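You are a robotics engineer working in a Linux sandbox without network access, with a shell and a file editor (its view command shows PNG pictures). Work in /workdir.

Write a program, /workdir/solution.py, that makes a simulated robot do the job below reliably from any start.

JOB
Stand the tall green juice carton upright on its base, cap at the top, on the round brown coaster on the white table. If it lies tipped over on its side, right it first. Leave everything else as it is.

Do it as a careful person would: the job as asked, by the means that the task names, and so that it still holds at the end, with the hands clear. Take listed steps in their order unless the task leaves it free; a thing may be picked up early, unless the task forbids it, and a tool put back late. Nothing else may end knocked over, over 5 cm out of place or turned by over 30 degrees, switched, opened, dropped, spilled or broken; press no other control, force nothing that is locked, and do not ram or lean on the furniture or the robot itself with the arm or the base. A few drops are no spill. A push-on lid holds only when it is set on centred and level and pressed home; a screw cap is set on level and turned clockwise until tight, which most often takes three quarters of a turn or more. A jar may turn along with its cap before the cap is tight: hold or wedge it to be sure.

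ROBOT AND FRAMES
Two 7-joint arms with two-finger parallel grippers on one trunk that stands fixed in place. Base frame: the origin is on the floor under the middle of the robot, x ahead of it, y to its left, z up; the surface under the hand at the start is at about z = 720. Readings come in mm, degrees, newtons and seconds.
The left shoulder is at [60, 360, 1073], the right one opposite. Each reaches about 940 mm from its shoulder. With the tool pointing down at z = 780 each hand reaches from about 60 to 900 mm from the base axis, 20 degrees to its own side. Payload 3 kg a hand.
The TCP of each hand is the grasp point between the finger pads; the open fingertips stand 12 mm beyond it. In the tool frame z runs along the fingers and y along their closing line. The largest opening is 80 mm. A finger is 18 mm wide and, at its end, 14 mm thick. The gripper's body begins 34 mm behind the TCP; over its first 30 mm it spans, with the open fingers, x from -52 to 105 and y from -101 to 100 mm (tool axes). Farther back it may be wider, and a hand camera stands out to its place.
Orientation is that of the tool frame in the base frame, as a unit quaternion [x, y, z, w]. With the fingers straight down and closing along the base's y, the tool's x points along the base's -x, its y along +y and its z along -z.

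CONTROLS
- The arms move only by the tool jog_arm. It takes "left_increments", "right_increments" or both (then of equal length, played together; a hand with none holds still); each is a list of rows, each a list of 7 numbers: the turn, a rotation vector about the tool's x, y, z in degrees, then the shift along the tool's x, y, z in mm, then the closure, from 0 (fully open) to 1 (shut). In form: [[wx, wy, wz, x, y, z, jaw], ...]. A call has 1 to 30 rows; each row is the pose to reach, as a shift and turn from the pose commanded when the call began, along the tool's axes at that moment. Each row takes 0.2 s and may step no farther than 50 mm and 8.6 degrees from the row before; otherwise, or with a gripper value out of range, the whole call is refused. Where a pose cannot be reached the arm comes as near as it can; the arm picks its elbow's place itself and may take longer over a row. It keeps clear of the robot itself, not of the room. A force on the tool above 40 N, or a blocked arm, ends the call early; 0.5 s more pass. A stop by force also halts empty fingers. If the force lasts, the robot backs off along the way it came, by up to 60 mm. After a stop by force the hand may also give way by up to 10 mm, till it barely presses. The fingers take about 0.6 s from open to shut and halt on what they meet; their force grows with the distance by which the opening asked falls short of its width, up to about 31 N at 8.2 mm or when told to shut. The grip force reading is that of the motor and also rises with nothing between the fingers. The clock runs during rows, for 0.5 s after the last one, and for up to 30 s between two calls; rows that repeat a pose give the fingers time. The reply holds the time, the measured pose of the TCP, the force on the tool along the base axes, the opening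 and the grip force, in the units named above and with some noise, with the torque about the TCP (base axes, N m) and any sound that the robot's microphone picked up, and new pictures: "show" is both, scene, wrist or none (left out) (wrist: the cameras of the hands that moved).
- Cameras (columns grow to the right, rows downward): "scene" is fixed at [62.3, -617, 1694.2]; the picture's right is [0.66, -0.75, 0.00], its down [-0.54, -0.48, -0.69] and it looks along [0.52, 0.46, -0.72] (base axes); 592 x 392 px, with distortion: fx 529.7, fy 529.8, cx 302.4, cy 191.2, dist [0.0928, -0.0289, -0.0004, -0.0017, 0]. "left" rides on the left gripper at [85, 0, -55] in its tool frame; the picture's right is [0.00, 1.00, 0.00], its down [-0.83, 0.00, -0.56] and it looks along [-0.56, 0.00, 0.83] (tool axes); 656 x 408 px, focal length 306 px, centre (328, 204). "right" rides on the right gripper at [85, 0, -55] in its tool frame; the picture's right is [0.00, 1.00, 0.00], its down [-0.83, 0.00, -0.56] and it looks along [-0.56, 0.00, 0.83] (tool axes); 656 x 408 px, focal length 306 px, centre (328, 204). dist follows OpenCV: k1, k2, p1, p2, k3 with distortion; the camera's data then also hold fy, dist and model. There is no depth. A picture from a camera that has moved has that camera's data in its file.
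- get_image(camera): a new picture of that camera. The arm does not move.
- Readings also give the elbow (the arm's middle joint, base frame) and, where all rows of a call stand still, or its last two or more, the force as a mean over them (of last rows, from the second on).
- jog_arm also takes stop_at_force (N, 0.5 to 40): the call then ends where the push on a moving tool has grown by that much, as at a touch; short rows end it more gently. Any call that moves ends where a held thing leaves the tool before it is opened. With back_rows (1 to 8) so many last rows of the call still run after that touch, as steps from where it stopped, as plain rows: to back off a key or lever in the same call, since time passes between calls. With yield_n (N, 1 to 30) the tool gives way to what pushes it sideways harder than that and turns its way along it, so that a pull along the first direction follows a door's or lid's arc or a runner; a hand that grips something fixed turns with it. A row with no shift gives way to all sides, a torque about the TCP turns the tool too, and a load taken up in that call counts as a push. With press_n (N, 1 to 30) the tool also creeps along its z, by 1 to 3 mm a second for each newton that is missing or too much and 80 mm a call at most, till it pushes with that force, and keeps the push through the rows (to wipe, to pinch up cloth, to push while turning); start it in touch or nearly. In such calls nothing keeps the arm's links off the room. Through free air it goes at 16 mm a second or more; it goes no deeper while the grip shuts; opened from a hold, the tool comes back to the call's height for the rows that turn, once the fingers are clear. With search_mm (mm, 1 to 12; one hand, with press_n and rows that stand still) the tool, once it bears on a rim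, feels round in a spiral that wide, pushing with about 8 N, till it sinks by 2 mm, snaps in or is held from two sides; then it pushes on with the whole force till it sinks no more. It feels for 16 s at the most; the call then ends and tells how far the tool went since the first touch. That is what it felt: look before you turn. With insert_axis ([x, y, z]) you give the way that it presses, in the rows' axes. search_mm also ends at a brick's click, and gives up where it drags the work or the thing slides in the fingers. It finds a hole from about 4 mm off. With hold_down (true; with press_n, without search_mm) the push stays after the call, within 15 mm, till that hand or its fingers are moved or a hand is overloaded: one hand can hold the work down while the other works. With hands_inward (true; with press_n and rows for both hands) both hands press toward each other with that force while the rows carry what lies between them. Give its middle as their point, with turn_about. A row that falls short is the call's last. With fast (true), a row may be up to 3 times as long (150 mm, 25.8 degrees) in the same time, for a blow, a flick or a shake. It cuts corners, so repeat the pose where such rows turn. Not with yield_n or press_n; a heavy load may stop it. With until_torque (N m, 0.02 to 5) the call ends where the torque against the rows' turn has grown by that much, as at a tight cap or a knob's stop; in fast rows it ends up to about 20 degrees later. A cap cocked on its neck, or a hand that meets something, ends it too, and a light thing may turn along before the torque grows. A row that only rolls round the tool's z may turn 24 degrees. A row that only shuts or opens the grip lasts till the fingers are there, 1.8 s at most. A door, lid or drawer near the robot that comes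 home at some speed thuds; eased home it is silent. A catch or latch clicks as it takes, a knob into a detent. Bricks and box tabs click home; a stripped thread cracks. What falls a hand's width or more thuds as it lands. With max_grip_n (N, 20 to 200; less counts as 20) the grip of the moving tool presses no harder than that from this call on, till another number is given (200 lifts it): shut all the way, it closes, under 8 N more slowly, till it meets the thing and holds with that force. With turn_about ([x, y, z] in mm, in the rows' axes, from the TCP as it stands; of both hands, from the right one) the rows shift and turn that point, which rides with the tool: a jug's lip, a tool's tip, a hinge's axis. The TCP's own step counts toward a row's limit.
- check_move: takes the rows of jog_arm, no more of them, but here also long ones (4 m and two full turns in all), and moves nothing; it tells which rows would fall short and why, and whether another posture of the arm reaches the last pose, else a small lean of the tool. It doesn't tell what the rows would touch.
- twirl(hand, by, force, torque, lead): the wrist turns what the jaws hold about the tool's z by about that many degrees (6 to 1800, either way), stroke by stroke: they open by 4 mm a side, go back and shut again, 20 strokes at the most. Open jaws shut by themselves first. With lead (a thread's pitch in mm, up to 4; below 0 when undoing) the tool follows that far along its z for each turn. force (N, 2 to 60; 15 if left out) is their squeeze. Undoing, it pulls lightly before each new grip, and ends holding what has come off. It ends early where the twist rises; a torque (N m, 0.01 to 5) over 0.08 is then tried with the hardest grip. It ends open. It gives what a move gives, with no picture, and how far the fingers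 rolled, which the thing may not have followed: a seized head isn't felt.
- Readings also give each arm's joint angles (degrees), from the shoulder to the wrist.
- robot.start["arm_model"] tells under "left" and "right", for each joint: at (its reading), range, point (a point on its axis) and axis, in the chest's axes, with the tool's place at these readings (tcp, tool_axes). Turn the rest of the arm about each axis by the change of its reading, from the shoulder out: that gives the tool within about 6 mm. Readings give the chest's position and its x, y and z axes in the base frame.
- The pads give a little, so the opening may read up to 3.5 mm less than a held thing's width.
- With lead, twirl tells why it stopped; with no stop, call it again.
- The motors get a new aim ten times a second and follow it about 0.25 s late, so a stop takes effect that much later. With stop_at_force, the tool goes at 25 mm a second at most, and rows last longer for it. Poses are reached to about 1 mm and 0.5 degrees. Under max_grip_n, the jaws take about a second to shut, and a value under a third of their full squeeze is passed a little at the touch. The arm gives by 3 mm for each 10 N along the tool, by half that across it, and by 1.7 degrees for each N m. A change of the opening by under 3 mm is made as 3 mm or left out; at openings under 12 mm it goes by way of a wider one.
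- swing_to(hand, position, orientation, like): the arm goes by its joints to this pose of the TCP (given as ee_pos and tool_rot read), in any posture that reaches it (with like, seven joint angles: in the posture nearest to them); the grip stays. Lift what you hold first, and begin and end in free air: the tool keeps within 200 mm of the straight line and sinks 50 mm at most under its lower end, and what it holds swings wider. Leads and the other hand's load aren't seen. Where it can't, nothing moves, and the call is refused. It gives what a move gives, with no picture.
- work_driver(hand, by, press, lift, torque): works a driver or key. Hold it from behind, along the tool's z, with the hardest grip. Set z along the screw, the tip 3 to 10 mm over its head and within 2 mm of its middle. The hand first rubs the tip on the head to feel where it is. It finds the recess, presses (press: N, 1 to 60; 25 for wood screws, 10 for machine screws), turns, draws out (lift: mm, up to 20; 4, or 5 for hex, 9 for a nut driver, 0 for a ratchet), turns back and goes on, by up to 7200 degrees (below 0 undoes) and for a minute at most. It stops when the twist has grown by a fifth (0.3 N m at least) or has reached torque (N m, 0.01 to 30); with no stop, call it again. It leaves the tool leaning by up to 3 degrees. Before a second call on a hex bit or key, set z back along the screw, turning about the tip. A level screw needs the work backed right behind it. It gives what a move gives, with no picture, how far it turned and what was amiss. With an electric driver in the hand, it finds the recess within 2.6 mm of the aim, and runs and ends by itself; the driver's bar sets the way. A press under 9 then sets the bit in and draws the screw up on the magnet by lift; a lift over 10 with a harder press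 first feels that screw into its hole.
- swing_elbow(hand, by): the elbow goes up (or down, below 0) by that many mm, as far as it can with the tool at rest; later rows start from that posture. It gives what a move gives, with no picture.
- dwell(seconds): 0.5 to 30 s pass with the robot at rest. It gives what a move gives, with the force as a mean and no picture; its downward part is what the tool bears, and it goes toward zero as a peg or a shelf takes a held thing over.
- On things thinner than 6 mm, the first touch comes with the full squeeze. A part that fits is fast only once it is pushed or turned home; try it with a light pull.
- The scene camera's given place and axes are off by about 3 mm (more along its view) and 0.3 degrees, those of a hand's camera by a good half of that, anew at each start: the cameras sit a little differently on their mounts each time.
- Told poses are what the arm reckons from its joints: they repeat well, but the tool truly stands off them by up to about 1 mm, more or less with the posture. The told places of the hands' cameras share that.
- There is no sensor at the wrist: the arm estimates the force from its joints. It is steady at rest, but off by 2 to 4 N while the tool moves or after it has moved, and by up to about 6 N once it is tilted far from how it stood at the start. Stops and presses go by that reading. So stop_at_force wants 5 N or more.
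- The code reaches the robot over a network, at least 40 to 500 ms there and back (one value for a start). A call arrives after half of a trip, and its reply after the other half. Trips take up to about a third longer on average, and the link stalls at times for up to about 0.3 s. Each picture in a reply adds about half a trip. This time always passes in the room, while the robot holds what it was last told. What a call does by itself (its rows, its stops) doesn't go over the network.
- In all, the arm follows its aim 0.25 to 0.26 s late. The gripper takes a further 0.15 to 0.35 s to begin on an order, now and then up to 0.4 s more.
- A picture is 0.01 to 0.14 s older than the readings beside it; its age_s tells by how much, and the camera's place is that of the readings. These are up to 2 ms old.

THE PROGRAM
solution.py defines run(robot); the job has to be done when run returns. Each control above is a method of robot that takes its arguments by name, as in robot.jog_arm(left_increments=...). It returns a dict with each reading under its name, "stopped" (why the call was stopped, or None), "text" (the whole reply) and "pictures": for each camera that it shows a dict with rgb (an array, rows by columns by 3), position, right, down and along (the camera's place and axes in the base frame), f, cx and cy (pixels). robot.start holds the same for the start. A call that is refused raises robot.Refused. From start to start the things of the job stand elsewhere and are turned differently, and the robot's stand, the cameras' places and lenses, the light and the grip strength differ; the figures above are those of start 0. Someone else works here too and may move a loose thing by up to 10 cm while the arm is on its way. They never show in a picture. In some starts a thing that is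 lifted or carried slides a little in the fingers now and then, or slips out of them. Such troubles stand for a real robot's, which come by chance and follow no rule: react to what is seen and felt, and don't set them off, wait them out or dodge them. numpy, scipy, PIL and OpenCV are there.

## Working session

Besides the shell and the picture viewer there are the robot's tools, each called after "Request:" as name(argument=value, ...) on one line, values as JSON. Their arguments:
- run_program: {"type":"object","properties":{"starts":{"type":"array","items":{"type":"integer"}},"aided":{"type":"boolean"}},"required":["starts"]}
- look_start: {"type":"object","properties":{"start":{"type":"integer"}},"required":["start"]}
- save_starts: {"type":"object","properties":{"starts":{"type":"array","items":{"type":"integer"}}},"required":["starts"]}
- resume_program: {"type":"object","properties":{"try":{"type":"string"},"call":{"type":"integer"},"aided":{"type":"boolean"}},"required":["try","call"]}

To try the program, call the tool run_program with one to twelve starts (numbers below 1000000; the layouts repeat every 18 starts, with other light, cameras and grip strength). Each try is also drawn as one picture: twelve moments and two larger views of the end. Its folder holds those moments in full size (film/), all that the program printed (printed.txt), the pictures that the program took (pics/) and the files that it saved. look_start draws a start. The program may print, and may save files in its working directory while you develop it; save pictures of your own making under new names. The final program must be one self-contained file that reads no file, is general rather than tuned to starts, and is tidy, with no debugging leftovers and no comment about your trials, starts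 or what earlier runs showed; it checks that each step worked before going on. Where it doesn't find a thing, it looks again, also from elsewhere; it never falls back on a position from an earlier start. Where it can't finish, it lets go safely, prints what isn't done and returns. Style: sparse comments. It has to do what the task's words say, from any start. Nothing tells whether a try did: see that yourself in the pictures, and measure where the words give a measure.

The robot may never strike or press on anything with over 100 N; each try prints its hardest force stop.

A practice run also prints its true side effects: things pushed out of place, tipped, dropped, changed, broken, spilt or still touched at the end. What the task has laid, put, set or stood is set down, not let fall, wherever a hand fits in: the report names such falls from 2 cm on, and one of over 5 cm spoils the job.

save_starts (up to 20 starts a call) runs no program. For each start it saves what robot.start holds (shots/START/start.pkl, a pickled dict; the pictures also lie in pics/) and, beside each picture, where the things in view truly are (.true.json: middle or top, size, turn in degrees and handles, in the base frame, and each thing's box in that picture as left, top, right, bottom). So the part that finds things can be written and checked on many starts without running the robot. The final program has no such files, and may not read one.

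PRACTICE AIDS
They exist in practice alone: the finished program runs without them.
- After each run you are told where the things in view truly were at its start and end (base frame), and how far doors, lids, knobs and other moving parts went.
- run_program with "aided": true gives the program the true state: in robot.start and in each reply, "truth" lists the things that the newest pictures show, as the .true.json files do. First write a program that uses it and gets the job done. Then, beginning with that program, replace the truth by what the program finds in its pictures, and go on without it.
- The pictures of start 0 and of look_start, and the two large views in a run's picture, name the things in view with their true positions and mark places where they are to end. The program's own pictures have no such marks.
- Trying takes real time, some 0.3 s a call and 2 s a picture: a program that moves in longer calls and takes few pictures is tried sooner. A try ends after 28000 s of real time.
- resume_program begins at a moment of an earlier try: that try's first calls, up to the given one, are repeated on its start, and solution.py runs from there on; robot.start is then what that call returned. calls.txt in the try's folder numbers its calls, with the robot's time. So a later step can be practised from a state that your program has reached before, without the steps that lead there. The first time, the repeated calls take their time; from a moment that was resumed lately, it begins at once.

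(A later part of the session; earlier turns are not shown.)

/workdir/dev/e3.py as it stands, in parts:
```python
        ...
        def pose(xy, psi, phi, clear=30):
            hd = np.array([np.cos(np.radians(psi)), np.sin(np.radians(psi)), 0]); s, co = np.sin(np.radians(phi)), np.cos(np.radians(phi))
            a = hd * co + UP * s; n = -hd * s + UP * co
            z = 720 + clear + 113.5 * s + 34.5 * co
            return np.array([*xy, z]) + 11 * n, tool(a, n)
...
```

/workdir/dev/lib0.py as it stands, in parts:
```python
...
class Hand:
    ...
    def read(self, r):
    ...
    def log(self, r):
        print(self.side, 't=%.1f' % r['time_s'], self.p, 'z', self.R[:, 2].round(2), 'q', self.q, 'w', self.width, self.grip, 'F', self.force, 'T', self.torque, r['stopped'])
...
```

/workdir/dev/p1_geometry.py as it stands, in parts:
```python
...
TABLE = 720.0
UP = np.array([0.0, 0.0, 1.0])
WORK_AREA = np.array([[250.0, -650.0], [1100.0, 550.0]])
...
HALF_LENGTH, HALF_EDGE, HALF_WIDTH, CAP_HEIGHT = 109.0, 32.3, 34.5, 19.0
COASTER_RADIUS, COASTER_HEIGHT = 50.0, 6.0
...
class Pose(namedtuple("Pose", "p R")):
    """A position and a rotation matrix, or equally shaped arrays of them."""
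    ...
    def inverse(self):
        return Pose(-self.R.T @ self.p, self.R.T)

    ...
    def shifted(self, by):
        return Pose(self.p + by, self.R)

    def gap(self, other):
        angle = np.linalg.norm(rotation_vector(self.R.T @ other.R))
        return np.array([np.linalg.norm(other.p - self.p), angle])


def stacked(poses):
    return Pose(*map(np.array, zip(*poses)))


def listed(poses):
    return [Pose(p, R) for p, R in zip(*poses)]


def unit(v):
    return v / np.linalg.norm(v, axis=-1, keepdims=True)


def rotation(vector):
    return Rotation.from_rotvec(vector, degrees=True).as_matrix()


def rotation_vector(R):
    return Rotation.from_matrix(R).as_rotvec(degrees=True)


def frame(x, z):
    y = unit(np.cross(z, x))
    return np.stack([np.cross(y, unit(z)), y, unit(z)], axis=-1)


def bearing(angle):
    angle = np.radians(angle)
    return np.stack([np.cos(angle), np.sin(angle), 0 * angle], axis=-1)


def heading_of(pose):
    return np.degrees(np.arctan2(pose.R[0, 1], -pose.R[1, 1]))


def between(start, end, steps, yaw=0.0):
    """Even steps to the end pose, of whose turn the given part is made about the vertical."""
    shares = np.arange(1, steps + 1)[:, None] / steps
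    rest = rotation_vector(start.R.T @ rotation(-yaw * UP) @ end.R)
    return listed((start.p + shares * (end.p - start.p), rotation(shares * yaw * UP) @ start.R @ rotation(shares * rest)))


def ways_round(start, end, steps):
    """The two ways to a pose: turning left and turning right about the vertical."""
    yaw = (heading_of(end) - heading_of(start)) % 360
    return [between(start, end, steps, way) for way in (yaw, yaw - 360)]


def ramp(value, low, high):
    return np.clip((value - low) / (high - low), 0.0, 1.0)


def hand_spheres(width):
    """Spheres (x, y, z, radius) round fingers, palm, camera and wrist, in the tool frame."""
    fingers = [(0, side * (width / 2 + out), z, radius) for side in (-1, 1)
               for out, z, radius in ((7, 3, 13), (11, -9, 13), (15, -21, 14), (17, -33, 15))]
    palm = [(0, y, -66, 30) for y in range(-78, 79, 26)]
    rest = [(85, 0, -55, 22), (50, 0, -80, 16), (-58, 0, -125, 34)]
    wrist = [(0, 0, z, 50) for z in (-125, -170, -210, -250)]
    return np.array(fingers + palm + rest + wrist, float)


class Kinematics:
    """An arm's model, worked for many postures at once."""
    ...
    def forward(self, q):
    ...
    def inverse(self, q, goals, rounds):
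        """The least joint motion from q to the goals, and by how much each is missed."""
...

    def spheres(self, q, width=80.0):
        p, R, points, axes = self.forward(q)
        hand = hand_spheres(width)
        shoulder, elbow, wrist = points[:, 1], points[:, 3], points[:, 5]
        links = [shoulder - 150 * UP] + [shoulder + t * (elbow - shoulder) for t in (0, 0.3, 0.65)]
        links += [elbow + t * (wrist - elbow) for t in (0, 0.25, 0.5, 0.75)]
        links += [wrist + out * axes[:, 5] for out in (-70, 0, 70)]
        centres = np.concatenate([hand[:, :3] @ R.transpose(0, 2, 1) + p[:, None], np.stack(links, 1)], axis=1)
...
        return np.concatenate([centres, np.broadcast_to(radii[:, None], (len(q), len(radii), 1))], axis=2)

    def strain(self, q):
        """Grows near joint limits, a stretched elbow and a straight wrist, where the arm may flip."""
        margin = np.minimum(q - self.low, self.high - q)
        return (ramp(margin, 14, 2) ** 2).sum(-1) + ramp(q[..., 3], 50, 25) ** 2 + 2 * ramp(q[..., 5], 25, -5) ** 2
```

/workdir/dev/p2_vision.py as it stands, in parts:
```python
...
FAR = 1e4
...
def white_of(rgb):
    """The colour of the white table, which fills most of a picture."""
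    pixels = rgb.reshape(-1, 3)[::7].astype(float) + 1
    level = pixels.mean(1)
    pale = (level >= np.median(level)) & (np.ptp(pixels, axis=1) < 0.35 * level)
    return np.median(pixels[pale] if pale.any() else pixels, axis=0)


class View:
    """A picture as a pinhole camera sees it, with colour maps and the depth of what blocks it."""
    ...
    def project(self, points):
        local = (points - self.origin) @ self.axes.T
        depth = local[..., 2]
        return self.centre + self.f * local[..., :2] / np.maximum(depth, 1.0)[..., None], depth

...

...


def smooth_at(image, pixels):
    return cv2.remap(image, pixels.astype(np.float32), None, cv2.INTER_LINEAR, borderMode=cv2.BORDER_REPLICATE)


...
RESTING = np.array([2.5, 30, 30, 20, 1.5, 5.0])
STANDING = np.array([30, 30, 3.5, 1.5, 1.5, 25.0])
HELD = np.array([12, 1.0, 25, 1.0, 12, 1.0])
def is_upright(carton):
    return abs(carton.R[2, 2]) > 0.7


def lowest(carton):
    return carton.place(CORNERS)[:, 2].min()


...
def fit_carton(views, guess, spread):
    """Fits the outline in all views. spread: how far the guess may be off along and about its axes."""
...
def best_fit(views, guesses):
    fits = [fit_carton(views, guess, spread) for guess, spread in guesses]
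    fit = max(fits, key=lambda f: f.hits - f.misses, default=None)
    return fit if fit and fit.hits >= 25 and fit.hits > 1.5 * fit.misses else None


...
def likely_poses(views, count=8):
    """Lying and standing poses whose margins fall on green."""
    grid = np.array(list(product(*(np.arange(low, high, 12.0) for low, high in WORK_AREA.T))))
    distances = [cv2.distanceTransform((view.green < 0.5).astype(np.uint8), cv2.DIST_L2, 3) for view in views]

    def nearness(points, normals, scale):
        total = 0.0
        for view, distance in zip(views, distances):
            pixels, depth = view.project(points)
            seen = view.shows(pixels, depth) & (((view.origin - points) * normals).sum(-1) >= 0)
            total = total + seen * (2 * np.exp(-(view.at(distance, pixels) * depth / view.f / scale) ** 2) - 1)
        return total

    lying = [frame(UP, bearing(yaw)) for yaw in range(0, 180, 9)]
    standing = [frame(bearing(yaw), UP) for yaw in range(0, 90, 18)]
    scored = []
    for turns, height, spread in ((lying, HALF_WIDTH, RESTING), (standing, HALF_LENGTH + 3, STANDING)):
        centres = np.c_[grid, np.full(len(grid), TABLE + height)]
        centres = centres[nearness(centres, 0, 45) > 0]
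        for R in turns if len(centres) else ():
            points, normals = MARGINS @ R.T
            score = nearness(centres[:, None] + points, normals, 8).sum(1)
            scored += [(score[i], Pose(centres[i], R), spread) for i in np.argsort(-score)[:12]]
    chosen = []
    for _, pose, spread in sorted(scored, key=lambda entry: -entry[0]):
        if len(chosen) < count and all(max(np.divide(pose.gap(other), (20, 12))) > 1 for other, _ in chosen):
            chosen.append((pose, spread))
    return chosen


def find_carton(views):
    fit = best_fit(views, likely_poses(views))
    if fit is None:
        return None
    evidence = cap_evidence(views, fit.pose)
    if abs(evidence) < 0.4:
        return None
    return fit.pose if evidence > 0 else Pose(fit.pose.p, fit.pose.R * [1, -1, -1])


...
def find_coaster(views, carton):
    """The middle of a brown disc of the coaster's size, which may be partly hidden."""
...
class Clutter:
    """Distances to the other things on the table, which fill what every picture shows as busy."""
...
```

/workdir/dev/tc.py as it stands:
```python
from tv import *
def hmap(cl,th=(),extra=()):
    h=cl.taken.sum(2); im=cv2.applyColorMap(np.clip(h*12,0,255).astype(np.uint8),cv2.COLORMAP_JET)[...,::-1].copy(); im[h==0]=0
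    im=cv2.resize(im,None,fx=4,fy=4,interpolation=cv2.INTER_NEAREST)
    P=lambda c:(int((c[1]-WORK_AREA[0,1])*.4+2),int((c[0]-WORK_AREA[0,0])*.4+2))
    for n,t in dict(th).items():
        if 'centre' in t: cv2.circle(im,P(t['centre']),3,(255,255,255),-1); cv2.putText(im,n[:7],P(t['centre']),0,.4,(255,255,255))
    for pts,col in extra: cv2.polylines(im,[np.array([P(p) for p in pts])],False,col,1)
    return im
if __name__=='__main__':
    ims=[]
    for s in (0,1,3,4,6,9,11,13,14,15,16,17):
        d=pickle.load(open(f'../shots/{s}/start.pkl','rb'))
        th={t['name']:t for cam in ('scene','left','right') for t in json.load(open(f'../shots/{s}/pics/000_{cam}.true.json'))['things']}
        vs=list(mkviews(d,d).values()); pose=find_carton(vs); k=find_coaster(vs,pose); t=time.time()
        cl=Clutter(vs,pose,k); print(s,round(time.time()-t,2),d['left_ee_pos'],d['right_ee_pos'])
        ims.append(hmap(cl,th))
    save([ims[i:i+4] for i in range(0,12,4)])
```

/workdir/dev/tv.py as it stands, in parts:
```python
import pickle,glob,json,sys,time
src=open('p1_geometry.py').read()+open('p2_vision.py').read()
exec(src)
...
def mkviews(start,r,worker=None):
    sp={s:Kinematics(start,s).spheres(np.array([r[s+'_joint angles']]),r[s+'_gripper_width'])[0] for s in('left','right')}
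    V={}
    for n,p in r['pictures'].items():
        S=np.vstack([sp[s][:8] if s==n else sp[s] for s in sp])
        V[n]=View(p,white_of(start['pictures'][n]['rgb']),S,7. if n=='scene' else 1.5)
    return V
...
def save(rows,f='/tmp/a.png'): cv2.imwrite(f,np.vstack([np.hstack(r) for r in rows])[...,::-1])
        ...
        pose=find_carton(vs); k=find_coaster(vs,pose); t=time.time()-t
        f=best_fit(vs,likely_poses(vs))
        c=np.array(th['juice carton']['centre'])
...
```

View /tmp/a.png

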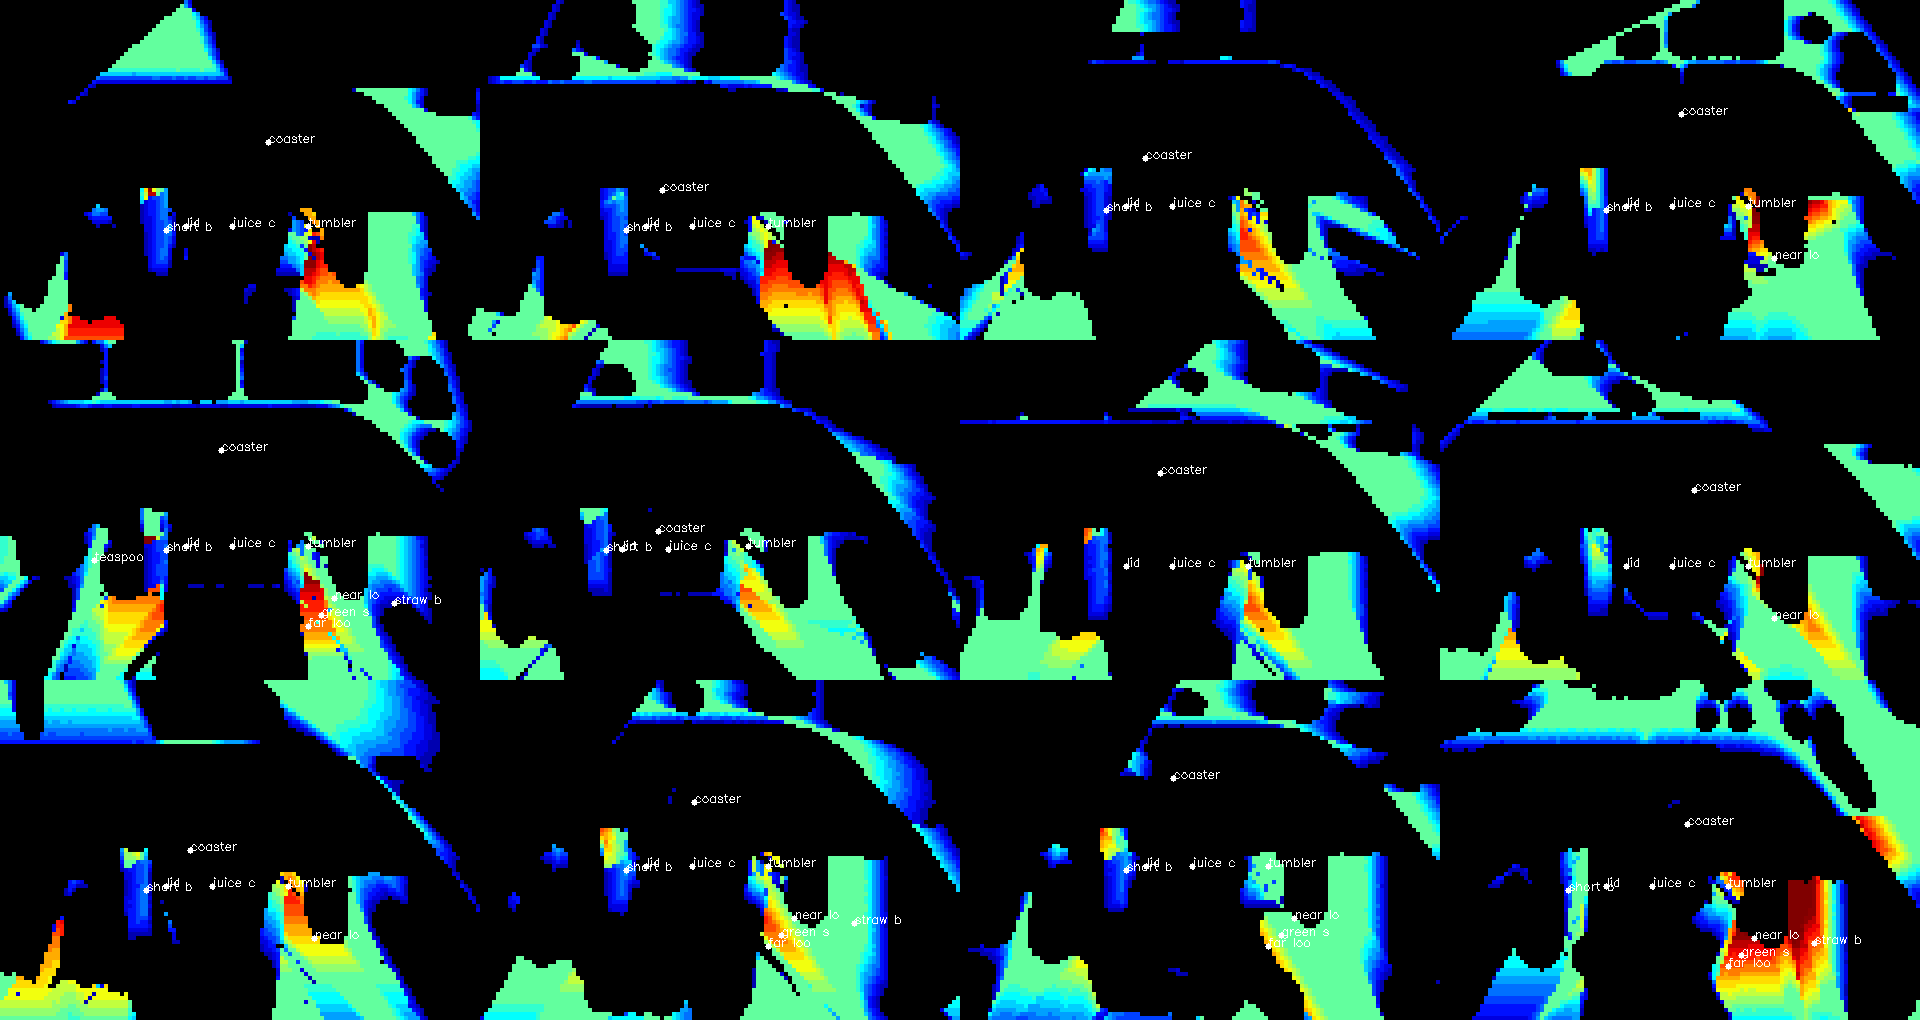

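```bash
cd /workdir/dev; python3 - <<'E'
s=open('p2_vision.py').read()
s=s.replace('''def smooth_at(''','''def camera_offset(view, tool):
    """How far a hand's camera sits along the tool's y from its told place: the open fingers are symmetric."""
    slope = cv2.Sobel(view.colour.mean(2), cv2.CV_32F, 1, 0) * (view.blocked < FAR)
    rows, columns = np.nonzero(slope[:, :int(view.centre[0])] > 0.3)
    tip, depth = view.project(tool.p)
    shifts = np.arange(-40, 41)
    mirrored = np.clip(int(round(2 * tip[0])) - columns + shifts[:, None], 0, view.size[0] - 1)
    match = (slope[rows, columns] * np.maximum(-slope[rows, mirrored], 0)).sum(1)
    return -shifts[match.argmax()] / 2 * depth / view.f if match.any() else 0.0


def smooth_at(''')
open('p2_vision.py','w').write(s)
E
cat > tk.py <<'E'
from tv import *
for f in sorted(glob.glob('../runs/00[34]_*/log.pkl')):
    L=pickle.load(open(f,'rb')); start=L[0][1]; th={}; o=[]
    for tag,r in L[:4]:
        for t in r.get('truth',[]):
            if 'centre' in t: th[t['name']]=t
        V=mkviews(start,r)
        tool={s:Pose(np.array(r[s+'_ee_pos']),Rotation.from_quat(r[s+'_tool_rot']).as_matrix()) for s in('left','right')}
        o.append(f"{tag} R{camera_offset(V['right'],tool['right']):.1f} L{camera_offset(V['left'],tool['left']):.1f}")
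        if tag in('near',):
            c=np.array(th['juice carton']['centre']); a=unit(np.array(th['lid']['centre'])-c)
            fit=fit_carton([V['right']],Pose(c-7.5*a,frame(UP,a)),RESTING*[1,1,1,1,1,.1])
            o.append('ERR %.1f'%((fit.pose.p-c)@tool['right'].R[:,1]))
    print(f.split('/')[2],*o)
E
python3 tk.py
```

```text
003_start0 start R-0.8 L1.4 above R-1.8 L2.0 near R-1.7 L1.8 ERR 2.0 around R-2.3 L2.0
003_start7 start R-1.2 L-0.3 above R-0.8 L-1.1 near R-0.3 L-1.1 ERR -0.3 around R0.0 L-1.1
003_start9 start R-0.5 L1.5 above R1.1 L0.8 near R1.1 L0.6 ERR 1.8 around R2.6 L0.6
004_start1 start R1.1 L-0.6 above R1.5 L-0.5 near R2.1 L-0.5 ERR -1.6 around R1.4 L-0.5
004_start2 start R-1.2 L0.5 above R-2.1 L1.5 near R-2.1 L1.7 ERR 2.4 around R-3.2 L1.7
004_start3 start R2.1 L-1.7 above R2.7 L-1.4 near R2.4 L-1.4 ERR -3.0 around R4.4 L-1.4
004_start4 start R1.8 L1.7 above R1.1 L2.1 near R0.9 L2.1 ERR -0.3 around R0.2 L2.1
004_start5 start R-0.8 L0.5 above R-2.6 L1.5 near R-2.4 L1.4 ERR 2.6 around R-3.5 L1.4
004_start6 start R1.8 L0.5 above R0.8 L1.1 near R0.6 L1.1 ERR -1.0 around R2.4 L1.1
004_start7 start R-1.2 L-0.3 above R-0.5 L-1.4 near R-0.6 L-1.4 ERR -0.2 around R-0.2 L-1.4
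004_start8 start R-2.1 L-0.5 above R-2.4 L0.2 near R-2.4 L0.3 ERR 2.5 around R-2.9 L0.3
```

```bash
cd /workdir/dev; python3 - <<'E'
import pickle,glob
for f in sorted(glob.glob('../runs/00[34]_*/log.pkl')):
    L=pickle.load(open(f,'rb'))
    print(f.split('/')[2],[(t,r['right_wrist_force'][2],r['right_ee_pos'][2]) for t,r in L if t in('around','lifted','up','hover','down','back')])
r=L[3][1]; print(r['text'][:1500]); print({k:v for k,v in r['pictures']['right'].items() if k!='rgb'})
E
grep -h "force" ../runs/004_start1/printed.txt | tail -3 | cut -c1-400; cat e5.py | tail -30
```

```text
003_start0 [('around', -1.3, 765.1), ('lifted', -10.2, 795.1), ('up', -9.4, 862.9), ('hover', -9.8, 862.2), ('down', -8.9, 841.7), ('back', -0.9, 864.9)]
003_start7 [('around', 1.3, 764.8), ('lifted', -9.7, 794.0), ('up', -8.3, 863.2), ('hover', -8.6, 861.5), ('down', -5.6, 839.7), ('back', -1.2, 863.3)]
003_start9 [('around', 0.8, 770.9), ('lifted', -9.6, 799.9), ('up', -8.5, 867.1), ('hover', -8.7, 859.0), ('down', -7.5, 838.7), ('back', 0.7, 862.3)]
004_start1 [('around', 0.5, 764.6), ('lifted', -10.1, 794.4), ('up', -10.1, 863.0), ('hover', -9.6, 858.1), ('down', -8.4, 842.0), ('back', -1.2, 865.6)]
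004_start2 [('around', 0.5, 765.4), ('lifted', -10.6, 795.0), ('up', -11.0, 863.7), ('hover', -11.0, 857.6), ('down', -6.9, 841.1), ('back', -1.4, 865.0)]
004_start3 [('around', 0.0, 765.0), ('lifted', -8.7, 793.8), ('up', -7.6, 863.7), ('hover', -8.1, 858.3), ('down', -4.7, 843.9), ('back', -1.6, 867.6)]
004_start4 [('around', -0.3, 765.4), ('lifted', -9.5, 794.8), ('up', -10.9, 863.7), ('hover', -12.3, 858.9), ('down', -11.7, 840.1), ('back', -1.3, 863.5)]
004_start5 [('around', -0.2, 764.8), ('lifted', 8.1, 802.7), ('around', 0.1, 765.1), ('lifted', -11.4, 794.3)]
004_start6 [('around', -0.6, 765.0), ('lifted', -10.4, 794.1), ('around', 0.7, 765.3), ('lifted', -10.8, 795.2)]
004_start7 [('around', 0.5, 765.2), ('lifted', -9.8, 795.0), ('up', -9.5, 863.9), ('hover', -9.5, 858.1), ('down', -9.5, 839.4), ('back', -1.8, 863.1)]
004_start8 [('around', 1.2, 764.5), ('lifted', -11.3, 794.1)]
time_s: 13.3
left_ee_pos: [583.9, 202.1, 1040.0]
left_tool_rot: [0.578, 0.815, -0.028, 0.041]
left_wrist_force: [3.6, 0.9, -0.6]
left_mean force: [3.62, 0.88, -0.58]
left_torque: [-0.18, 0.22, -0.1]
left_gripper_width: 80.1
left_grasp_force: 0.1
left_joint angles: [6.8, 0.1, 8.8, 124.1, 5.8, 52.5, -58.5]
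left_elbow: [140.0, 338.1, 1389.1]
right_ee_pos: [759.9, -71.3, 764.5]
right_tool_rot: [0.698, 0.694, 0.125, -0.122]
right_wrist_force: [1.8, -2.1, 1.2]
right_mean force: [1.86, -2.09, 1.16]
right_torque: [0.44, 0.2, 0.32]
right_gripper_width: 80.1
right_grasp_force: 0.1
right_joint angles: [17.9, 59.2, 2.5, 74.6, 25.5, 42.0, 91.0]
right_elbow: [356.9, -260.0, 1163.8]
left joints allow a turn about the tool's z of: [150.0, -170.0]
right joints allow a turn about the tool's z of: [30.0, -330.0]
chest position: [-0.0, 0.0, 1072.9]
chest axes: [[1.0, 0.0, 0.0], [0.0, 1.0, 0.0], [0.0, 0.0, 1.0]]
{'position': array([760.8, -10.1, 845.3]), 'right': array([ 1.    , -0.006 ,  0.0036]), 'down': array([-0.0067, -0.9697,  0.2443]), 'along': array([ 0.0021, -0.2443, -0.9697]), 'f': 305.5, 'cx': 328.0, 'cy': 204.0, 'age_s': 0.05}

def out(*a): pass
def run(robot):
    np.set_printoptions(suppress=True, precision=2, linewidth=200)
    L, H = Hand(robot, 'left'), Hand(robot, 'right')
    th = {t['name']: t for t in robot.start['truth'] if 'centre' in t}
    d = unit([0.35, -1, 0]); L.go([580, 200, 1040], frame(-d, -UP + 0.1 * d))
    T = np.radians(10)
    c = np.array(th['juice carton']['centre']); a = np.array([0, -1., 0])
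    R = frame(-a, -UP * np.cos(T) - a * np.sin(T)); g = c + a * 10 + UP * 5
    H.go(g + UP * 100, R); H.go(g + UP * 45, R); H.go(g, R, mm=12)
    res = []
    for n in (20, 22, 24, 24, 26, 28, 30):
        H.setjaw(1.0, max_grip_n=n); w0 = H.width, H.grip
        H.read(robot.dwell(seconds=1))
        res.append((n, *w0, H.width, H.grip))
        H.setjaw(0.0)
    print(res)
    H.go(g + UP * 100, R)
```

```bash
cd /workdir/dev; cat > p3_plan.py <<'E'


# ---------------------------------------------------------------- planning

CARRY_HEIGHT, SAFE_HEIGHT = 30.0, TABLE + 370
LOOK_GAP, NEAR_GAP, RETREAT = 140.0, 55.0, 95.0
CAMERA_MOUNT = Pose(np.array([85.0, 0.0, -55.0]), rotation([0, -34, 0]))
HULL = np.array([[x, y, z] for x, y in product((-HALF_EDGE, HALF_EDGE), repeat=2) for z in np.linspace(-109, 115, 7)])

Plan = namedtuple("Plan", "cost arm hold approach route path postures")


def hold_at(lean, depth, camera_end):
    """The tool in the carton's frame: over the +x side, a little capward of the balance point."""
    return Pose(np.array([depth, 0.0, 14.5]), frame(camera_end * UP, -rotation([0, -lean, 0])[:, 0]))


HOLDS = [(0.0, hold_at(10, 5, -1)), (0.5, hold_at(0, 4, -1)), (0.7, hold_at(0, 4, 1)), (1.0, hold_at(20, 11, -1))]


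def carried(states):
    """The carton's poses for states of x, y, the cap's heading, the pitch and the room beneath it."""
    x, y, heading, pitch, room = np.moveaxis(states, -1, 0)
    sin, cos = np.sin(np.radians(pitch)), np.cos(np.radians(pitch))
    axis = bearing(heading) * cos[..., None] + UP * sin[..., None]
    face = UP * cos[..., None] - bearing(heading) * sin[..., None]
    return Pose(np.stack([x, y, TABLE + room + HALF_LENGTH * sin + HALF_WIDTH * cos], axis=-1), frame(face, axis))


def lifted_state(carton):
    return np.array([*carton.p[:2], heading_of(carton), 90.0 * is_upright(carton), CARRY_HEIGHT])


def free_sides(carton):
    """The carton's frame, turned so that +x is a side over which the hand can come."""
    turned = [Pose(carton.p, carton.R @ rotation(angle * UP)) for angle in (0, 90, 180, 270)]
    return turned if is_upright(carton) else [max(turned, key=lambda pose: pose.R[2, 0])]


def raised(pose):
    return pose.shifted(UP * max(0.0, SAFE_HEIGHT - pose.p[2]))


def crowding(room):
    """A cost for paths (first axis) whose steps (second axis) bring any part near an obstacle."""
    worst = ramp(room.min(-1), 45, -5) ** 2
    return 2 * worst.max(-1) + 0.3 * worst.sum(-1)


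def rehearse(arm, joints, paths, clutter=None):
    """The arm's postures along each path, and a cost for short reach, strain and tight places."""
    joints = np.tile(joints, (len(paths.p), 1))
    postures, misses = [], []
    for step in zip(paths.p.swapaxes(0, 1), paths.R.swapaxes(0, 1)):
        joints, miss = arm.kinematics.inverse(joints, Pose(*step), 5)
        postures.append(joints)
        misses.append(miss)
    postures, strain = np.stack(postures, 1), arm.kinematics.strain(np.stack(postures, 1))
    cost = np.maximum(np.max(misses, 0) - 2, 0) + strain.max(1) + strain.mean(1)
    if clutter:
        spheres = arm.kinematics.spheres(postures)[..., FINGER_SPHERES:, :]
        cost += crowding(np.minimum(clutter.room(spheres[..., :3]), spheres[..., 2] - TABLE + 25) - spheres[..., 3])
    return postures, cost


def stations(routes):
    counts = (3, 12, 5, 3)
    legs = [np.linspace(routes[:, i], routes[:, i + 1], count + 1, axis=1)[:, 1:] for i, count in enumerate(counts)]
    return np.concatenate([routes[:, :1], *legs], axis=1)


def possible_routes(state, coaster, clutter):
    """Routes that shift the carton to a clear spot, turn it, stand it up and bring it over the coaster."""
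    def route(spot, turn):
        heading, pitch = state[2] + turn, state[3]
        corners = [(*spot, state[2], pitch), (*spot, heading, pitch), (*spot, heading, 90), (*coaster[:2], heading, 90)]
        return [state] + [(*corner, CARRY_HEIGHT) for corner in corners]

    ring = [distance * bearing(angle) for distance, angle in product((50, 100, 150), range(0, 360, 30))]
    spots = np.vstack([coaster, [*state[:2], TABLE], coaster + ring])[:, :2]
    sweep = HALF_LENGTH + CAP_HEIGHT if state[3] < 90 else HALF_WIDTH
    costs = 2 * ramp(clutter.room(np.c_[spots, np.full(len(spots), TABLE)]) - sweep, 40, -80) ** 2
    costs += np.linalg.norm(spots - coaster[:2], axis=1) / 200
    shifts = carried(stations(np.array([route(spot, 0) for spot in spots]))[:, :4])
    best = np.argsort(costs + crowding(clutter.room(shifts.place(HULL))))[:5]
    choices = list(product(best, range(-270, 271, 15)))
    routes = np.array([route(spots[i], turn) for i, turn in choices])
    costs = np.array([costs[i] + abs(turn) / 400 for i, turn in choices])
    return routes, costs + crowding(clutter.room(carried(stations(routes)).place(HULL)))


def plan_carry(arm, joints, hold, state, coaster, clutter):
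    routes, costs = possible_routes(state, coaster, clutter)
    states = stations(routes)
    tools = carried(np.concatenate([states, states[:, -1:] * [1, 1, 1, 1, 0]], axis=1)) @ hold
    clear = Pose(tools.p[:, -1:], tools.R[:, -1:]) @ Pose(-RETREAT * UP, np.eye(3))
    paths = Pose(*(np.concatenate(parts, axis=1) for parts in zip(tools, clear)))
    postures, effort = rehearse(arm, joints, paths, clutter)
    costs += effort
    return [Plan(costs[i], arm, hold, [], routes[i], listed((paths.p[i], paths.R[i])), postures[i])
            for i in np.argsort(costs)[:40:8]]


def plan_transfer(arms, carton, coaster, clutter):
    """Plans for the whole job, the easiest first."""
    grasps = []
    for arm, side, (cost, hold) in product(arms, free_sides(carton), HOLDS):
        grasp = side @ hold
        descent = [grasp.shifted(gap * side.R[:, 0]) for gap in (LOOK_GAP, NEAR_GAP, 0.0)]
        start, end = (raised(pose) if is_upright(carton) else pose for pose in (arm.pose, descent[0]))
        ways = [[start] + way + descent for way in ways_round(start, end, 9)]
        postures, efforts = rehearse(arm, arm.joints, stacked(map(stacked, ways)), clutter)
        grasps += [(cost + effort, arm, side, hold, way, joints) for way, joints, effort in zip(ways, postures, efforts)]
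    plans = []
    for cost, arm, side, hold, way, postures in sorted(grasps, key=lambda grasp: grasp[0])[:6]:
        plans += [plan._replace(cost=cost + plan.cost, approach=way, postures=np.vstack([postures, plan.postures]))
                  for plan in plan_carry(arm, postures[-1], hold, lifted_state(side), coaster, clutter)]
    return sorted(plans, key=lambda plan: plan.cost)


def gap_between(spheres, others):
    apart = np.linalg.norm(spheres[..., None, :3] - others[:, :3], axis=-1)
    return (apart - spheres[..., None, 3] - others[:, 3]).min((-1, -2))


def plan_watching(arm, target, azimuth, other, other_postures):
    """A path to where the arm's camera sees the target from about the azimuth, clear of the other arm's work."""
    paths, costs = [], []
    for angle, distance in product(range(0, 360, 20), (300, 360, 420)):
        place = target + distance * bearing(angle) + 350 * UP
        camera = Pose(place, frame(bearing(angle), target - place))
        start = raised(arm.pose)
        for way in ways_round(start, camera @ CAMERA_MOUNT.inverse(), 8):
            paths.append([start] + way)
            costs.append(distance / 200 - bearing(angle) @ bearing(azimuth))
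    postures, effort = rehearse(arm, arm.joints, stacked(map(stacked, paths)))
    spheres = arm.kinematics.spheres(postures)
    passing = gap_between(spheres, other.spheres()).min(1)
    waiting = np.min([gap_between(spheres[:, -1], body) for body in other.kinematics.spheres(other_postures)], axis=0)
    return paths[np.argmin(costs + effort + np.maximum(40 - passing, 0) / 10 + np.maximum(70 - waiting, 0) / 10)]
E
cat > p4_job.py <<'E'


# ---------------------------------------------------------------- motion

FREE, LOADED, CAREFUL, FEELING = (35.0, 7.5), (12.0, 5.0), (6.0, 2.0), (1.0, 1.0)
GRIP_FORCE = 22


class Setback(Exception):
    """A step did not work."""


class Arm:
    def __init__(self, robot, side):
        self.robot, self.side = robot, side
        self.kinematics = Kinematics(robot.start, side)
        self.jaw, self.camera_offset = 0.0, 0.0
        self.read(robot.start)
        self.home, self.home_joints = raised(self.pose), self.joints

    def read(self, reply):
        def reading(name):
            return np.array(reply[f"{self.side}_{name}"], float)

        self.pose = Pose(reading("ee_pos"), Rotation.from_quat(reading("tool_rot")).as_matrix())
        self.joints, self.width, self.force = reading("joint angles"), reading("gripper_width"), reading("wrist_force")

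    def spheres(self):
        return self.kinematics.spheres(self.joints, self.width)

    def rows(self, poses):
        steps = self.pose.inverse() @ stacked(poses)
        rows = np.c_[rotation_vector(steps.R), steps.p, np.full(len(poses), self.jaw)]
        return {f"{self.side}_increments": rows.tolist()}

    def jog(self, poses, **options):
        reply = self.robot.jog_arm(**self.rows(poses), **options)
        self.read(reply)
        return reply["stopped"]

    def can_reach(self, poses):
        return "fall short" not in self.robot.check_move(**self.rows(poses))["text"]

    def attempt(self, waypoints, pace, **options):
        """Moves through the waypoints and tells what kept the hand from the last one, if anything."""
        poses = [self.pose]
        for waypoint in waypoints:
            steps = int((poses[-1].gap(waypoint) / pace).max() + 0.9)
            poses += between(poses[-1], waypoint, steps) if steps else []
        for first in range(1, len(poses), 30):
            part = poses[first:first + 30]
            stopped = self.jog(part, **options)
            if stopped or (self.pose.gap(part[-1]) > (10, 5)).any():
                return stopped or f"the {self.side} hand fell short"
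        return None

    def follow(self, waypoints, pace, **options):
        trouble = self.attempt(waypoints, pace, **options)
        if trouble:
            raise Setback(trouble)

    def set_jaw(self, jaw):
        self.jaw = jaw
        self.jog([self.pose] * 4, max_grip_n=GRIP_FORCE)

    def grips_carton(self):
        return self.jaw > 0 and abs(self.width - 2 * HALF_EDGE) < 9

    def back_off(self):
        clear = self.pose.shifted(-RETREAT * self.pose.R[:, 2])
        self.attempt([clear], LOADED)
        self.attempt([clear.shifted(60 * UP - 40 * clear.R[:, 2])], FREE)

    def go_home(self):
        start = raised(self.pose)
        ways = [[start] + way for way in ways_round(start, self.home, 10)]
        postures, costs = rehearse(self, self.joints, stacked(map(stacked, ways)))
        self.attempt(ways[np.argmin(costs + np.abs(postures[:, -1] - self.home_joints).max(1) / 30)], FREE)
        if np.abs(self.joints - self.home_joints).max() > 35 and self.pose.p[2] > SAFE_HEIGHT - 30:
            orientation = Rotation.from_matrix(self.home.R).as_quat()
            self.read(self.robot.swing_to(hand=self.side, position=self.home.p.tolist(),
                                          orientation=orientation.tolist(), like=self.home_joints.tolist()))


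# ---------------------------------------------------------------- the job

ATTEMPTS, TOLERANCE = 8, 14.0


class Job:
    def __init__(self, robot):
        self.robot = robot
        self.arms = [Arm(robot, "left"), Arm(robot, "right")]
        self.white = {name: white_of(picture["rgb"]) for name, picture in robot.start["pictures"].items()}
        self.views, self.carton, self.coaster = {}, None, None
        self.arm, self.hold, self.state = None, None, None

    def other(self, arm):
        return self.arms[arm is self.arms[0]]

    def look(self, show="wrist"):
        left, right = (arm.rows([arm.pose]) for arm in self.arms)
        reply = self.robot.jog_arm(**left, **right, show=show)
        for arm in self.arms:
            arm.read(reply)
        self.views = {}
        for name, picture in reply["pictures"].items():
            spheres = [arm.spheres()[:FINGER_SPHERES if arm.side == name else None] for arm in self.arms]
            self.views[name] = View(picture, self.white[name], np.vstack(spheres), 7.0 if name == "scene" else 1.5)
        for arm in self.arms:
            self.views[arm.side].origin += arm.camera_offset * arm.pose.R[:, 1]
        return list(self.views.values())

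    def watch(self, arm, target, azimuth, other_postures):
        arm.attempt(plan_watching(arm, target, azimuth, self.other(arm), other_postures), FREE)

    def survey(self):
        """Finds carton and coaster, from further viewpoints if need be."""
        middle = np.r_[WORK_AREA.mean(0), TABLE]
        viewpoints = [(arm, middle + [ahead, side * aside, 0], side * azimuth)
                      for ahead, aside, azimuth in ((0, 0, 110), (100, 150, 170), (-130, 100, 70), (100, 350, 150))
                      for arm, side in zip(self.arms, (1, -1))]
        carton = coaster = None
        for viewpoint in [None] + viewpoints:
            if viewpoint:
                arm, target, azimuth = viewpoint
                self.watch(arm, target, azimuth, self.other(arm).joints[None])
            views = self.look("both")
            carton = find_carton(views, self.carton) or carton
            found = find_coaster(views, carton)
            coaster = coaster if found is None else found
            if carton and coaster is None and self.covers_coaster(carton):
                coaster = self.coaster
            if carton and coaster is not None:
                self.carton, self.coaster = carton, coaster
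                return
        raise Setback("the carton is not found" if carton is None else "the coaster is not found")

    def covers_coaster(self, carton):
        if self.coaster is None or is_upright(carton):
            return False
        return (np.abs(carton.inverse().place(self.coaster[None])) < [50, 50, HALF_LENGTH]).all()

    def is_done(self):
        base = self.carton.p - HALF_LENGTH * self.carton.R[:, 2]
        return self.carton.R[2, 2] > np.cos(np.radians(5)) and np.linalg.norm(base[:2] - self.coaster[:2]) < TOLERANCE

    def choose_plan(self):
        """The easiest plan that the arm confirms, with the other hand placed to watch it."""
        clutter = Clutter(list(self.views.values()), self.carton, self.coaster)
        target = (self.carton.p + 2 * self.coaster) / 3 * [1, 1, 0] + (TABLE + 80) * UP
        watcher = None
        for plan in plan_transfer(self.arms, self.carton, self.coaster, clutter)[:15]:
            if self.other(plan.arm) is not watcher:
                watcher = self.other(plan.arm)
                self.watch(watcher, target, plan.route[-1, 2], plan.postures)
            if plan.arm.can_reach(plan.approach + plan.path[:-3:2] + plan.path[-3:]):
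                return plan
        raise Setback("the carton or the coaster is out of reach")

    def track(self, carton, allowed):
        """Fits the resting carton anew, which must still be where it was."""
        fit = best_fit(list(self.views.values()), [(carton, STANDING if is_upright(carton) else RESTING)])
        if fit is None or (fit.pose.gap(carton) > allowed).any():
            raise Setback("the carton is not where it was")
        return fit.pose

    def pick_up(self, plan):
        arm = self.arm = plan.arm
        carton = plan.approach[-1] @ plan.hold.inverse()
        arm.follow(plan.approach[:-2], FREE)
        self.look()
        view = self.views[arm.side]
        correction = np.clip(camera_offset(view, arm.pose), -6, 6)
        arm.camera_offset += correction
        view.origin += correction * arm.pose.R[:, 1]
        carton = self.track(carton, (25, 12))
        arm.follow([(carton @ plan.hold).shifted(NEAR_GAP * carton.R[:, 0])], LOADED, stop_at_force=12)
        self.look()
        carton = self.track(carton, (12, 6))
        grasp = carton @ plan.hold
        arm.attempt([grasp.shifted(NEAR_GAP * carton.R[:, 0]), grasp], CAREFUL, stop_at_force=10)
        if arm.pose.gap(grasp)[0] > 7:
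            raise Setback("the fingers do not get round the carton")
        self.look()
        self.track(carton, (10, 6))
        self.hold, self.state = plan.hold, plan.route[0]
        arm.set_jaw(1.0)
        if not arm.grips_carton():
            raise Setback("the grip missed")
        arm.follow([arm.pose.shifted(CARRY_HEIGHT * UP)], CAREFUL)
        self.state = np.r_[lifted_state(carton)[:2], self.state[2:]]

    def check_hold(self):
        """Sees how the carton now sits in the fingers; tells whether the coaster was seen."""
        views = self.look()
        if not self.arm.grips_carton():
            raise Setback("the carton slipped out")
        fit = best_fit(views, [(self.arm.pose @ self.hold.inverse(), HELD)])
        if fit:
            seen, midplane = fit.pose.inverse() @ self.arm.pose, np.array([1, 0, 1])
            self.hold = Pose(seen.p * midplane, frame(seen.R[:, 0] * midplane, seen.R[:, 2] * midplane))
        self.carton = self.arm.pose @ self.hold.inverse()
        coaster = find_coaster(views, self.carton)
        self.coaster = self.coaster if coaster is None else coaster
        return fit is not None and coaster is not None

    def move_carton(self, state, pace=LOADED):
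        self.arm.follow(listed(carried(np.linspace(self.state, state, 5)) @ self.hold), pace)
        self.state = state

    def carry(self, plan):
        """Goes along the route in short legs, with a look after each."""
        corners, goal = list(plan.route[1:]), plan.route[-1, :2]
        for _ in range(60):
            self.check_hold()
            if self.state[3] == 0 and (self.hold.gap(plan.hold) > (14, 12)).any():
                raise Setback("the carton has shifted in the fingers")
            if np.linalg.norm(self.coaster[:2] - goal) > 15:
                clutter = Clutter(self.look("both"), self.carton, self.coaster)
                route = plan_carry(self.arm, self.arm.joints, self.hold, self.state, self.coaster, clutter)[0].route
                corners, goal = list(route[1:]), route[-1, :2]
            while corners and np.abs(corners[0] - self.state).max() < 1:
                corners.pop(0)
            if not corners:
                return
            reach = 50 if self.state[3] > 0 else 100
            legs = np.ceil(np.abs((corners[0] - self.state) / [reach, reach, 70, 31, 50]).max())
            self.move_carton(self.state + (corners[0] - self.state) / legs)
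        raise Setback("the carton does not get to the coaster")

    def lower(self):
        """Lowers the carton until something takes its weight."""
        arm = self.arm
        load = arm.force[2]
        room = lowest(arm.pose @ self.hold.inverse()) - TABLE
        arm.attempt([arm.pose.shifted(-(room + 10) * UP)], FEELING, stop_at_force=8)
        for _ in range(6):
            if arm.force[2] > min(load + 6, -3) or not arm.grips_carton():
                break
            arm.jog([arm.pose.shifted(-0.8 * UP)])

    def set_down(self):
        for _ in range(6):
            self.move_carton(np.r_[self.coaster[:2], self.state[2], 90, COASTER_HEIGHT + 14], CAREFUL)
            seen = self.check_hold()
            if seen and (self.carton.gap(carried(np.r_[self.coaster[:2], self.state[2:]])) < (4, 1.5)).all():
                break
            if np.linalg.norm(self.coaster[:2] - self.state[:2]) > 15:
                return False
        self.lower()
        self.check_hold()
        if lowest(self.carton) > self.coaster[2] + 9:
            raise Setback("the carton does not come to rest on the coaster")
        self.arm.set_jaw(0.0)
        self.arm.back_off()
        self.arm = None
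        return True

    def let_go(self):
        """Puts down what is held, lying or standing, and takes the hand away."""
        arm = self.arm
        if arm is None:
            return
        if arm.grips_carton():
            level = np.r_[self.state[:3], 90.0 * (self.state[3] > 45), CARRY_HEIGHT]
            arm.attempt(listed(carried(np.linspace(self.state, level, 5)) @ self.hold), LOADED)
            self.lower()
        if arm.width > 50:
            arm.set_jaw(0.0)
        arm.back_off()
        arm.set_jaw(0.0)
        self.arm = None
        arm.go_home()

    def transfer(self):
        plan = self.choose_plan()
        self.pick_up(plan)
        self.carry(plan)
        while not self.set_down():
            self.carry(plan)


def run(robot):
    job = Job(robot)
    for attempts_left in range(ATTEMPTS, -1, -1):
        try:
            job.survey()
            if job.is_done():
                print("The carton stands on the coaster.")
                return
            if attempts_left:
                job.transfer()
        except (Setback, robot.Refused) as trouble:
            print(f"Setback: {trouble}")
            job.let_go()
    print("Not done: the carton does not stand on the coaster.")
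E
python3 - <<'E'
s=open('p1_geometry.py').read()
old=s[s.index('    def spheres(self, q'):s.index('    def strain')]
new='''    def spheres(self, q, width=80.0):
        """Spheres round the whole arm, the fingers' first."""
        p, R, points, axes = self.forward(q.reshape(-1, 7))
        hand = hand_spheres(width)
        shoulder, elbow, wrist = points[:, 1], points[:, 3], points[:, 5]
        links = [shoulder - 150 * UP] + [shoulder + t * (elbow - shoulder) for t in (0, 0.3, 0.65)]
        links += [elbow + t * (wrist - elbow) for t in (0, 0.25, 0.5, 0.75)]
        links += [wrist + out * axes[:, 5] for out in (-70, 0, 70)]
        centres = np.concatenate([Pose(p, R).place(hand[:, :3]), np.stack(links, 1)], axis=1)
        radii = np.r_[hand[:, 3], 100, 120, 80, 80, 115, 85, 85, 85, 58, 60, 58]
        return np.dstack([centres, np.tile(radii, (len(p), 1))]).reshape(*q.shape[:-1], -1, 4)

'''
s=s.replace(old,new).replace("def hand_spheres(width)","FINGER_SPHERES = 8\n\n\ndef hand_spheres(width)")
open('p1_geometry.py','w').write(s)
s=open('p2_vision.py').read()
s=s.replace('''def find_carton(views):
    fit = best_fit(views, likely_poses(views))
''','''def prior_for(carton):
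    return STANDING if is_upright(carton) else RESTING


def find_carton(views, last_seen=None):
    guesses = likely_poses(views)
    if last_seen and abs(lowest(last_seen) - TABLE) < 12:
        guesses.append(last_seen)
    fit = best_fit(views, [(guess, prior_for(guess)) for guess in guesses])
''')
s=s.replace("for turns, height, spread in ((lying, HALF_WIDTH, RESTING), (standing, HALF_LENGTH + 3, STANDING)):","for turns, height in ((lying, HALF_WIDTH), (standing, HALF_LENGTH + 3)):")
s=s.replace("(score[i], Pose(centres[i], R), spread)","(score[i], Pose(centres[i], R))")
s=s.replace('''    for _, pose, spread in sorted(scored, key=lambda entry: -entry[0]):
        if len(chosen) < count and all(max(np.divide(pose.gap(other), (20, 12))) > 1 for other, _ in chosen):
            chosen.append((pose, spread))''','''    for _, pose in sorted(scored, key=lambda entry: -entry[0]):
        if len(chosen) < count and all((pose.gap(other) > (20, 12)).any() for other in chosen):
            chosen.append(pose)''')
open('p2_vision.py','w').write(s)
s=open('p4_job.py').read()
s=s.replace("[(carton, STANDING if is_upright(carton) else RESTING)]","[(carton, prior_for(carton))]")
open('p4_job.py','w').write(s)
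t=open('tv.py').read()
t=t.replace("src=open('p1_geometry.py').read()+open('p2_vision.py').read()","src=''.join(open(f).read() for f in sorted(glob.glob('p[1-4]_*.py')))").replace("f=best_fit(vs,likely_poses(vs))","f=best_fit(vs,[(g,prior_for(g)) for g in likely_poses(vs)])")
open('tv.py','w').write(t)
E
cat > tp.py <<'E'
from tc import *
class Fake:
    def __init__(s,d): s.start=d
ims=[]
for s in map(int,sys.argv[1:]):
    d=pickle.load(open(f'../shots/{s}/start.pkl','rb'))
    th={t['name']:t for cam in ('scene','left','right') for t in json.load(open(f'../shots/{s}/pics/000_{cam}.true.json'))['things']}
    vs=list(mkviews(d,d).values()); pose=find_carton(vs); k=find_coaster(vs,pose); t=time.time()
    arms=[Arm(Fake(d),x) for x in('left','right')]
    cl=Clutter(vs,pose,k); plans=plan_transfer(arms,pose,k,cl); p=plans[0]
    o=arms[p.arm is arms[0]]; target=(pose.p+2*k)/3*[1,1,0]+(TABLE+80)*UP
    w=plan_watching(o,target,p.route[-1,2],p.arm,p.postures)
    print(s,'%.1fs'%(time.time()-t),pose.p[:2].round(),k[:2],p.arm.side,[i for i,h in enumerate(HOLDS) if h[1] is p.hold],'cost %.1f'%p.cost,'spot',p.route[1,:2]-k[:2],'head %.0f'%p.route[-1,2],'q6min %.0f q4min %.0f'%(p.postures[:,5].min(),p.postures[:,3].min()),'watch',w[-1].p.round(),'%.0f'%heading_of(w[-1]))
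    c=carried(stations(p.route[None]))
    ims.append(hmap(cl,{n:th[n] for n in('coaster','tumbler') if n in th},[(c.place(np.array([[0,0,z]]))[0,:,0],col) for z,col in((-109,(255,255,255)),(128,(0,255,0)))]+[([x.p-250*x.R[:,2] for x in p.path],(255,0,255)),([x.p for x in w],(255,255,0))]))
while len(ims)%4: ims.append(ims[0]*0)
save([ims[i:i+4] for i in range(0,min(12,len(ims)),4)])
E
python3 tp.py $(seq 0 17)
```

```text
0 3.2s [808. -69.] [602.  14.] right [2] cost 2.0 spot [0. 0.] head -31 q6min 37 q4min 34 watch [ 775.  168. 1105.] 60
1 3.2s [ 808. -123.] [ 722. -200.] right [2] cost 2.2 spot [-86.6  50. ] head -75 q6min 32 q4min 54 watch [ 695.  144. 1121.] 100
2 3.2s [ 710. -118.] [572. -44.] right [2] cost 1.3 spot [-25.  -43.3] head -61 q6min 26 q4min 75 watch [ 723.  112. 1105.] 60
3 2.0s [ 757. -119.] [ 638. -190.] right [2] cost 1.4 spot [-86.6  50. ] head -74 q6min 24 q4min 77 watch [ 714.   40. 1105.] 80
4 2.0s [758. -70.] [532. -54.] right [2] cost 2.0 spot [ 43.3 -25. ] head -271 q6min 27 q4min 68 watch [ 644.  147. 1105.] 80
5 2.1s [757. -68.] [638.  -4.] right [2] cost 1.5 spot [  0. -50.] head -61 q6min 37 q4min 38 watch [ 782.  156. 1105.] 60
6 2.0s [758. -70.] [ 522. -104.] right [0] cost 1.3 spot [43.3 25. ] head 104 q6min 21 q4min 73 watch [ 564.  113. 1105.] 100
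7 1.9s [ 707. -120.] [ 484. -120.] right [2] cost 1.4 spot [50.  0.] head -60 q6min 23 q4min 91 watch [ 663.   61. 1105.] 60
8 2.4s [758. -68.] [552. -66.] right [0] cost 2.4 spot [100.   0.] head 90 q6min 18 q4min 74 watch [ 584.  139. 1105.] 100
9 2.3s [ 767. -179.] [ 724. -208.] right [2] cost 2.2 spot [43.3 25. ] head -44 q6min 38 q4min 75 watch [ 692.   63. 1114.] 100
10 2.6s [708. -71.] [538.  -8.] right [2] cost 2.3 spot [129.9 -75. ] head -59 q6min 39 q4min 71 watch [ 755.  106. 1105.] 40
11 2.6s [ 807. -118.] [ 578. -152.] right [2] cost 1.8 spot [43.3 25. ] head -270 q6min 29 q4min 54 watch [ 691.   66. 1105.] 80
12 2.1s [ 761. -120.] [ 666. -116.] right [2] cost 1.4 spot [-50.   0.] head -60 q6min 31 q4min 75 watch [ 734.   89. 1105.] 80
13 2.2s [808. -68.] [620. -18.] right [0] cost 1.3 spot [ 25.  -43.3] head 104 q6min 30 q4min 49 watch [ 646.  171. 1105.] 100
14 2.0s [ 758. -118.] [ 672. -180.] right [2] cost 1.4 spot [ 0. 50.] head -61 q6min 36 q4min 76 watch [ 747.  102. 1114.] 80
15 1.9s [ 710. -119.] [ 552. -120.] right [2] cost 3.2 spot [-50.   86.6] head -91 q6min 25 q4min 38 watch [ 709.   62. 1105.] 60
16 1.9s [706. -73.] [ 488. -122.] right [2] cost 2.6 spot [50.  86.6] head -90 q6min 28 q4min 58 watch [ 722.  174. 1121.] 60
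17 2.4s [ 760. -123.] [608. -38.] right [0] cost 2.2 spot [ 50.  -86.6] head 104 q6min 30 q4min 74 watch [ 622.  140. 1105.] 100
```

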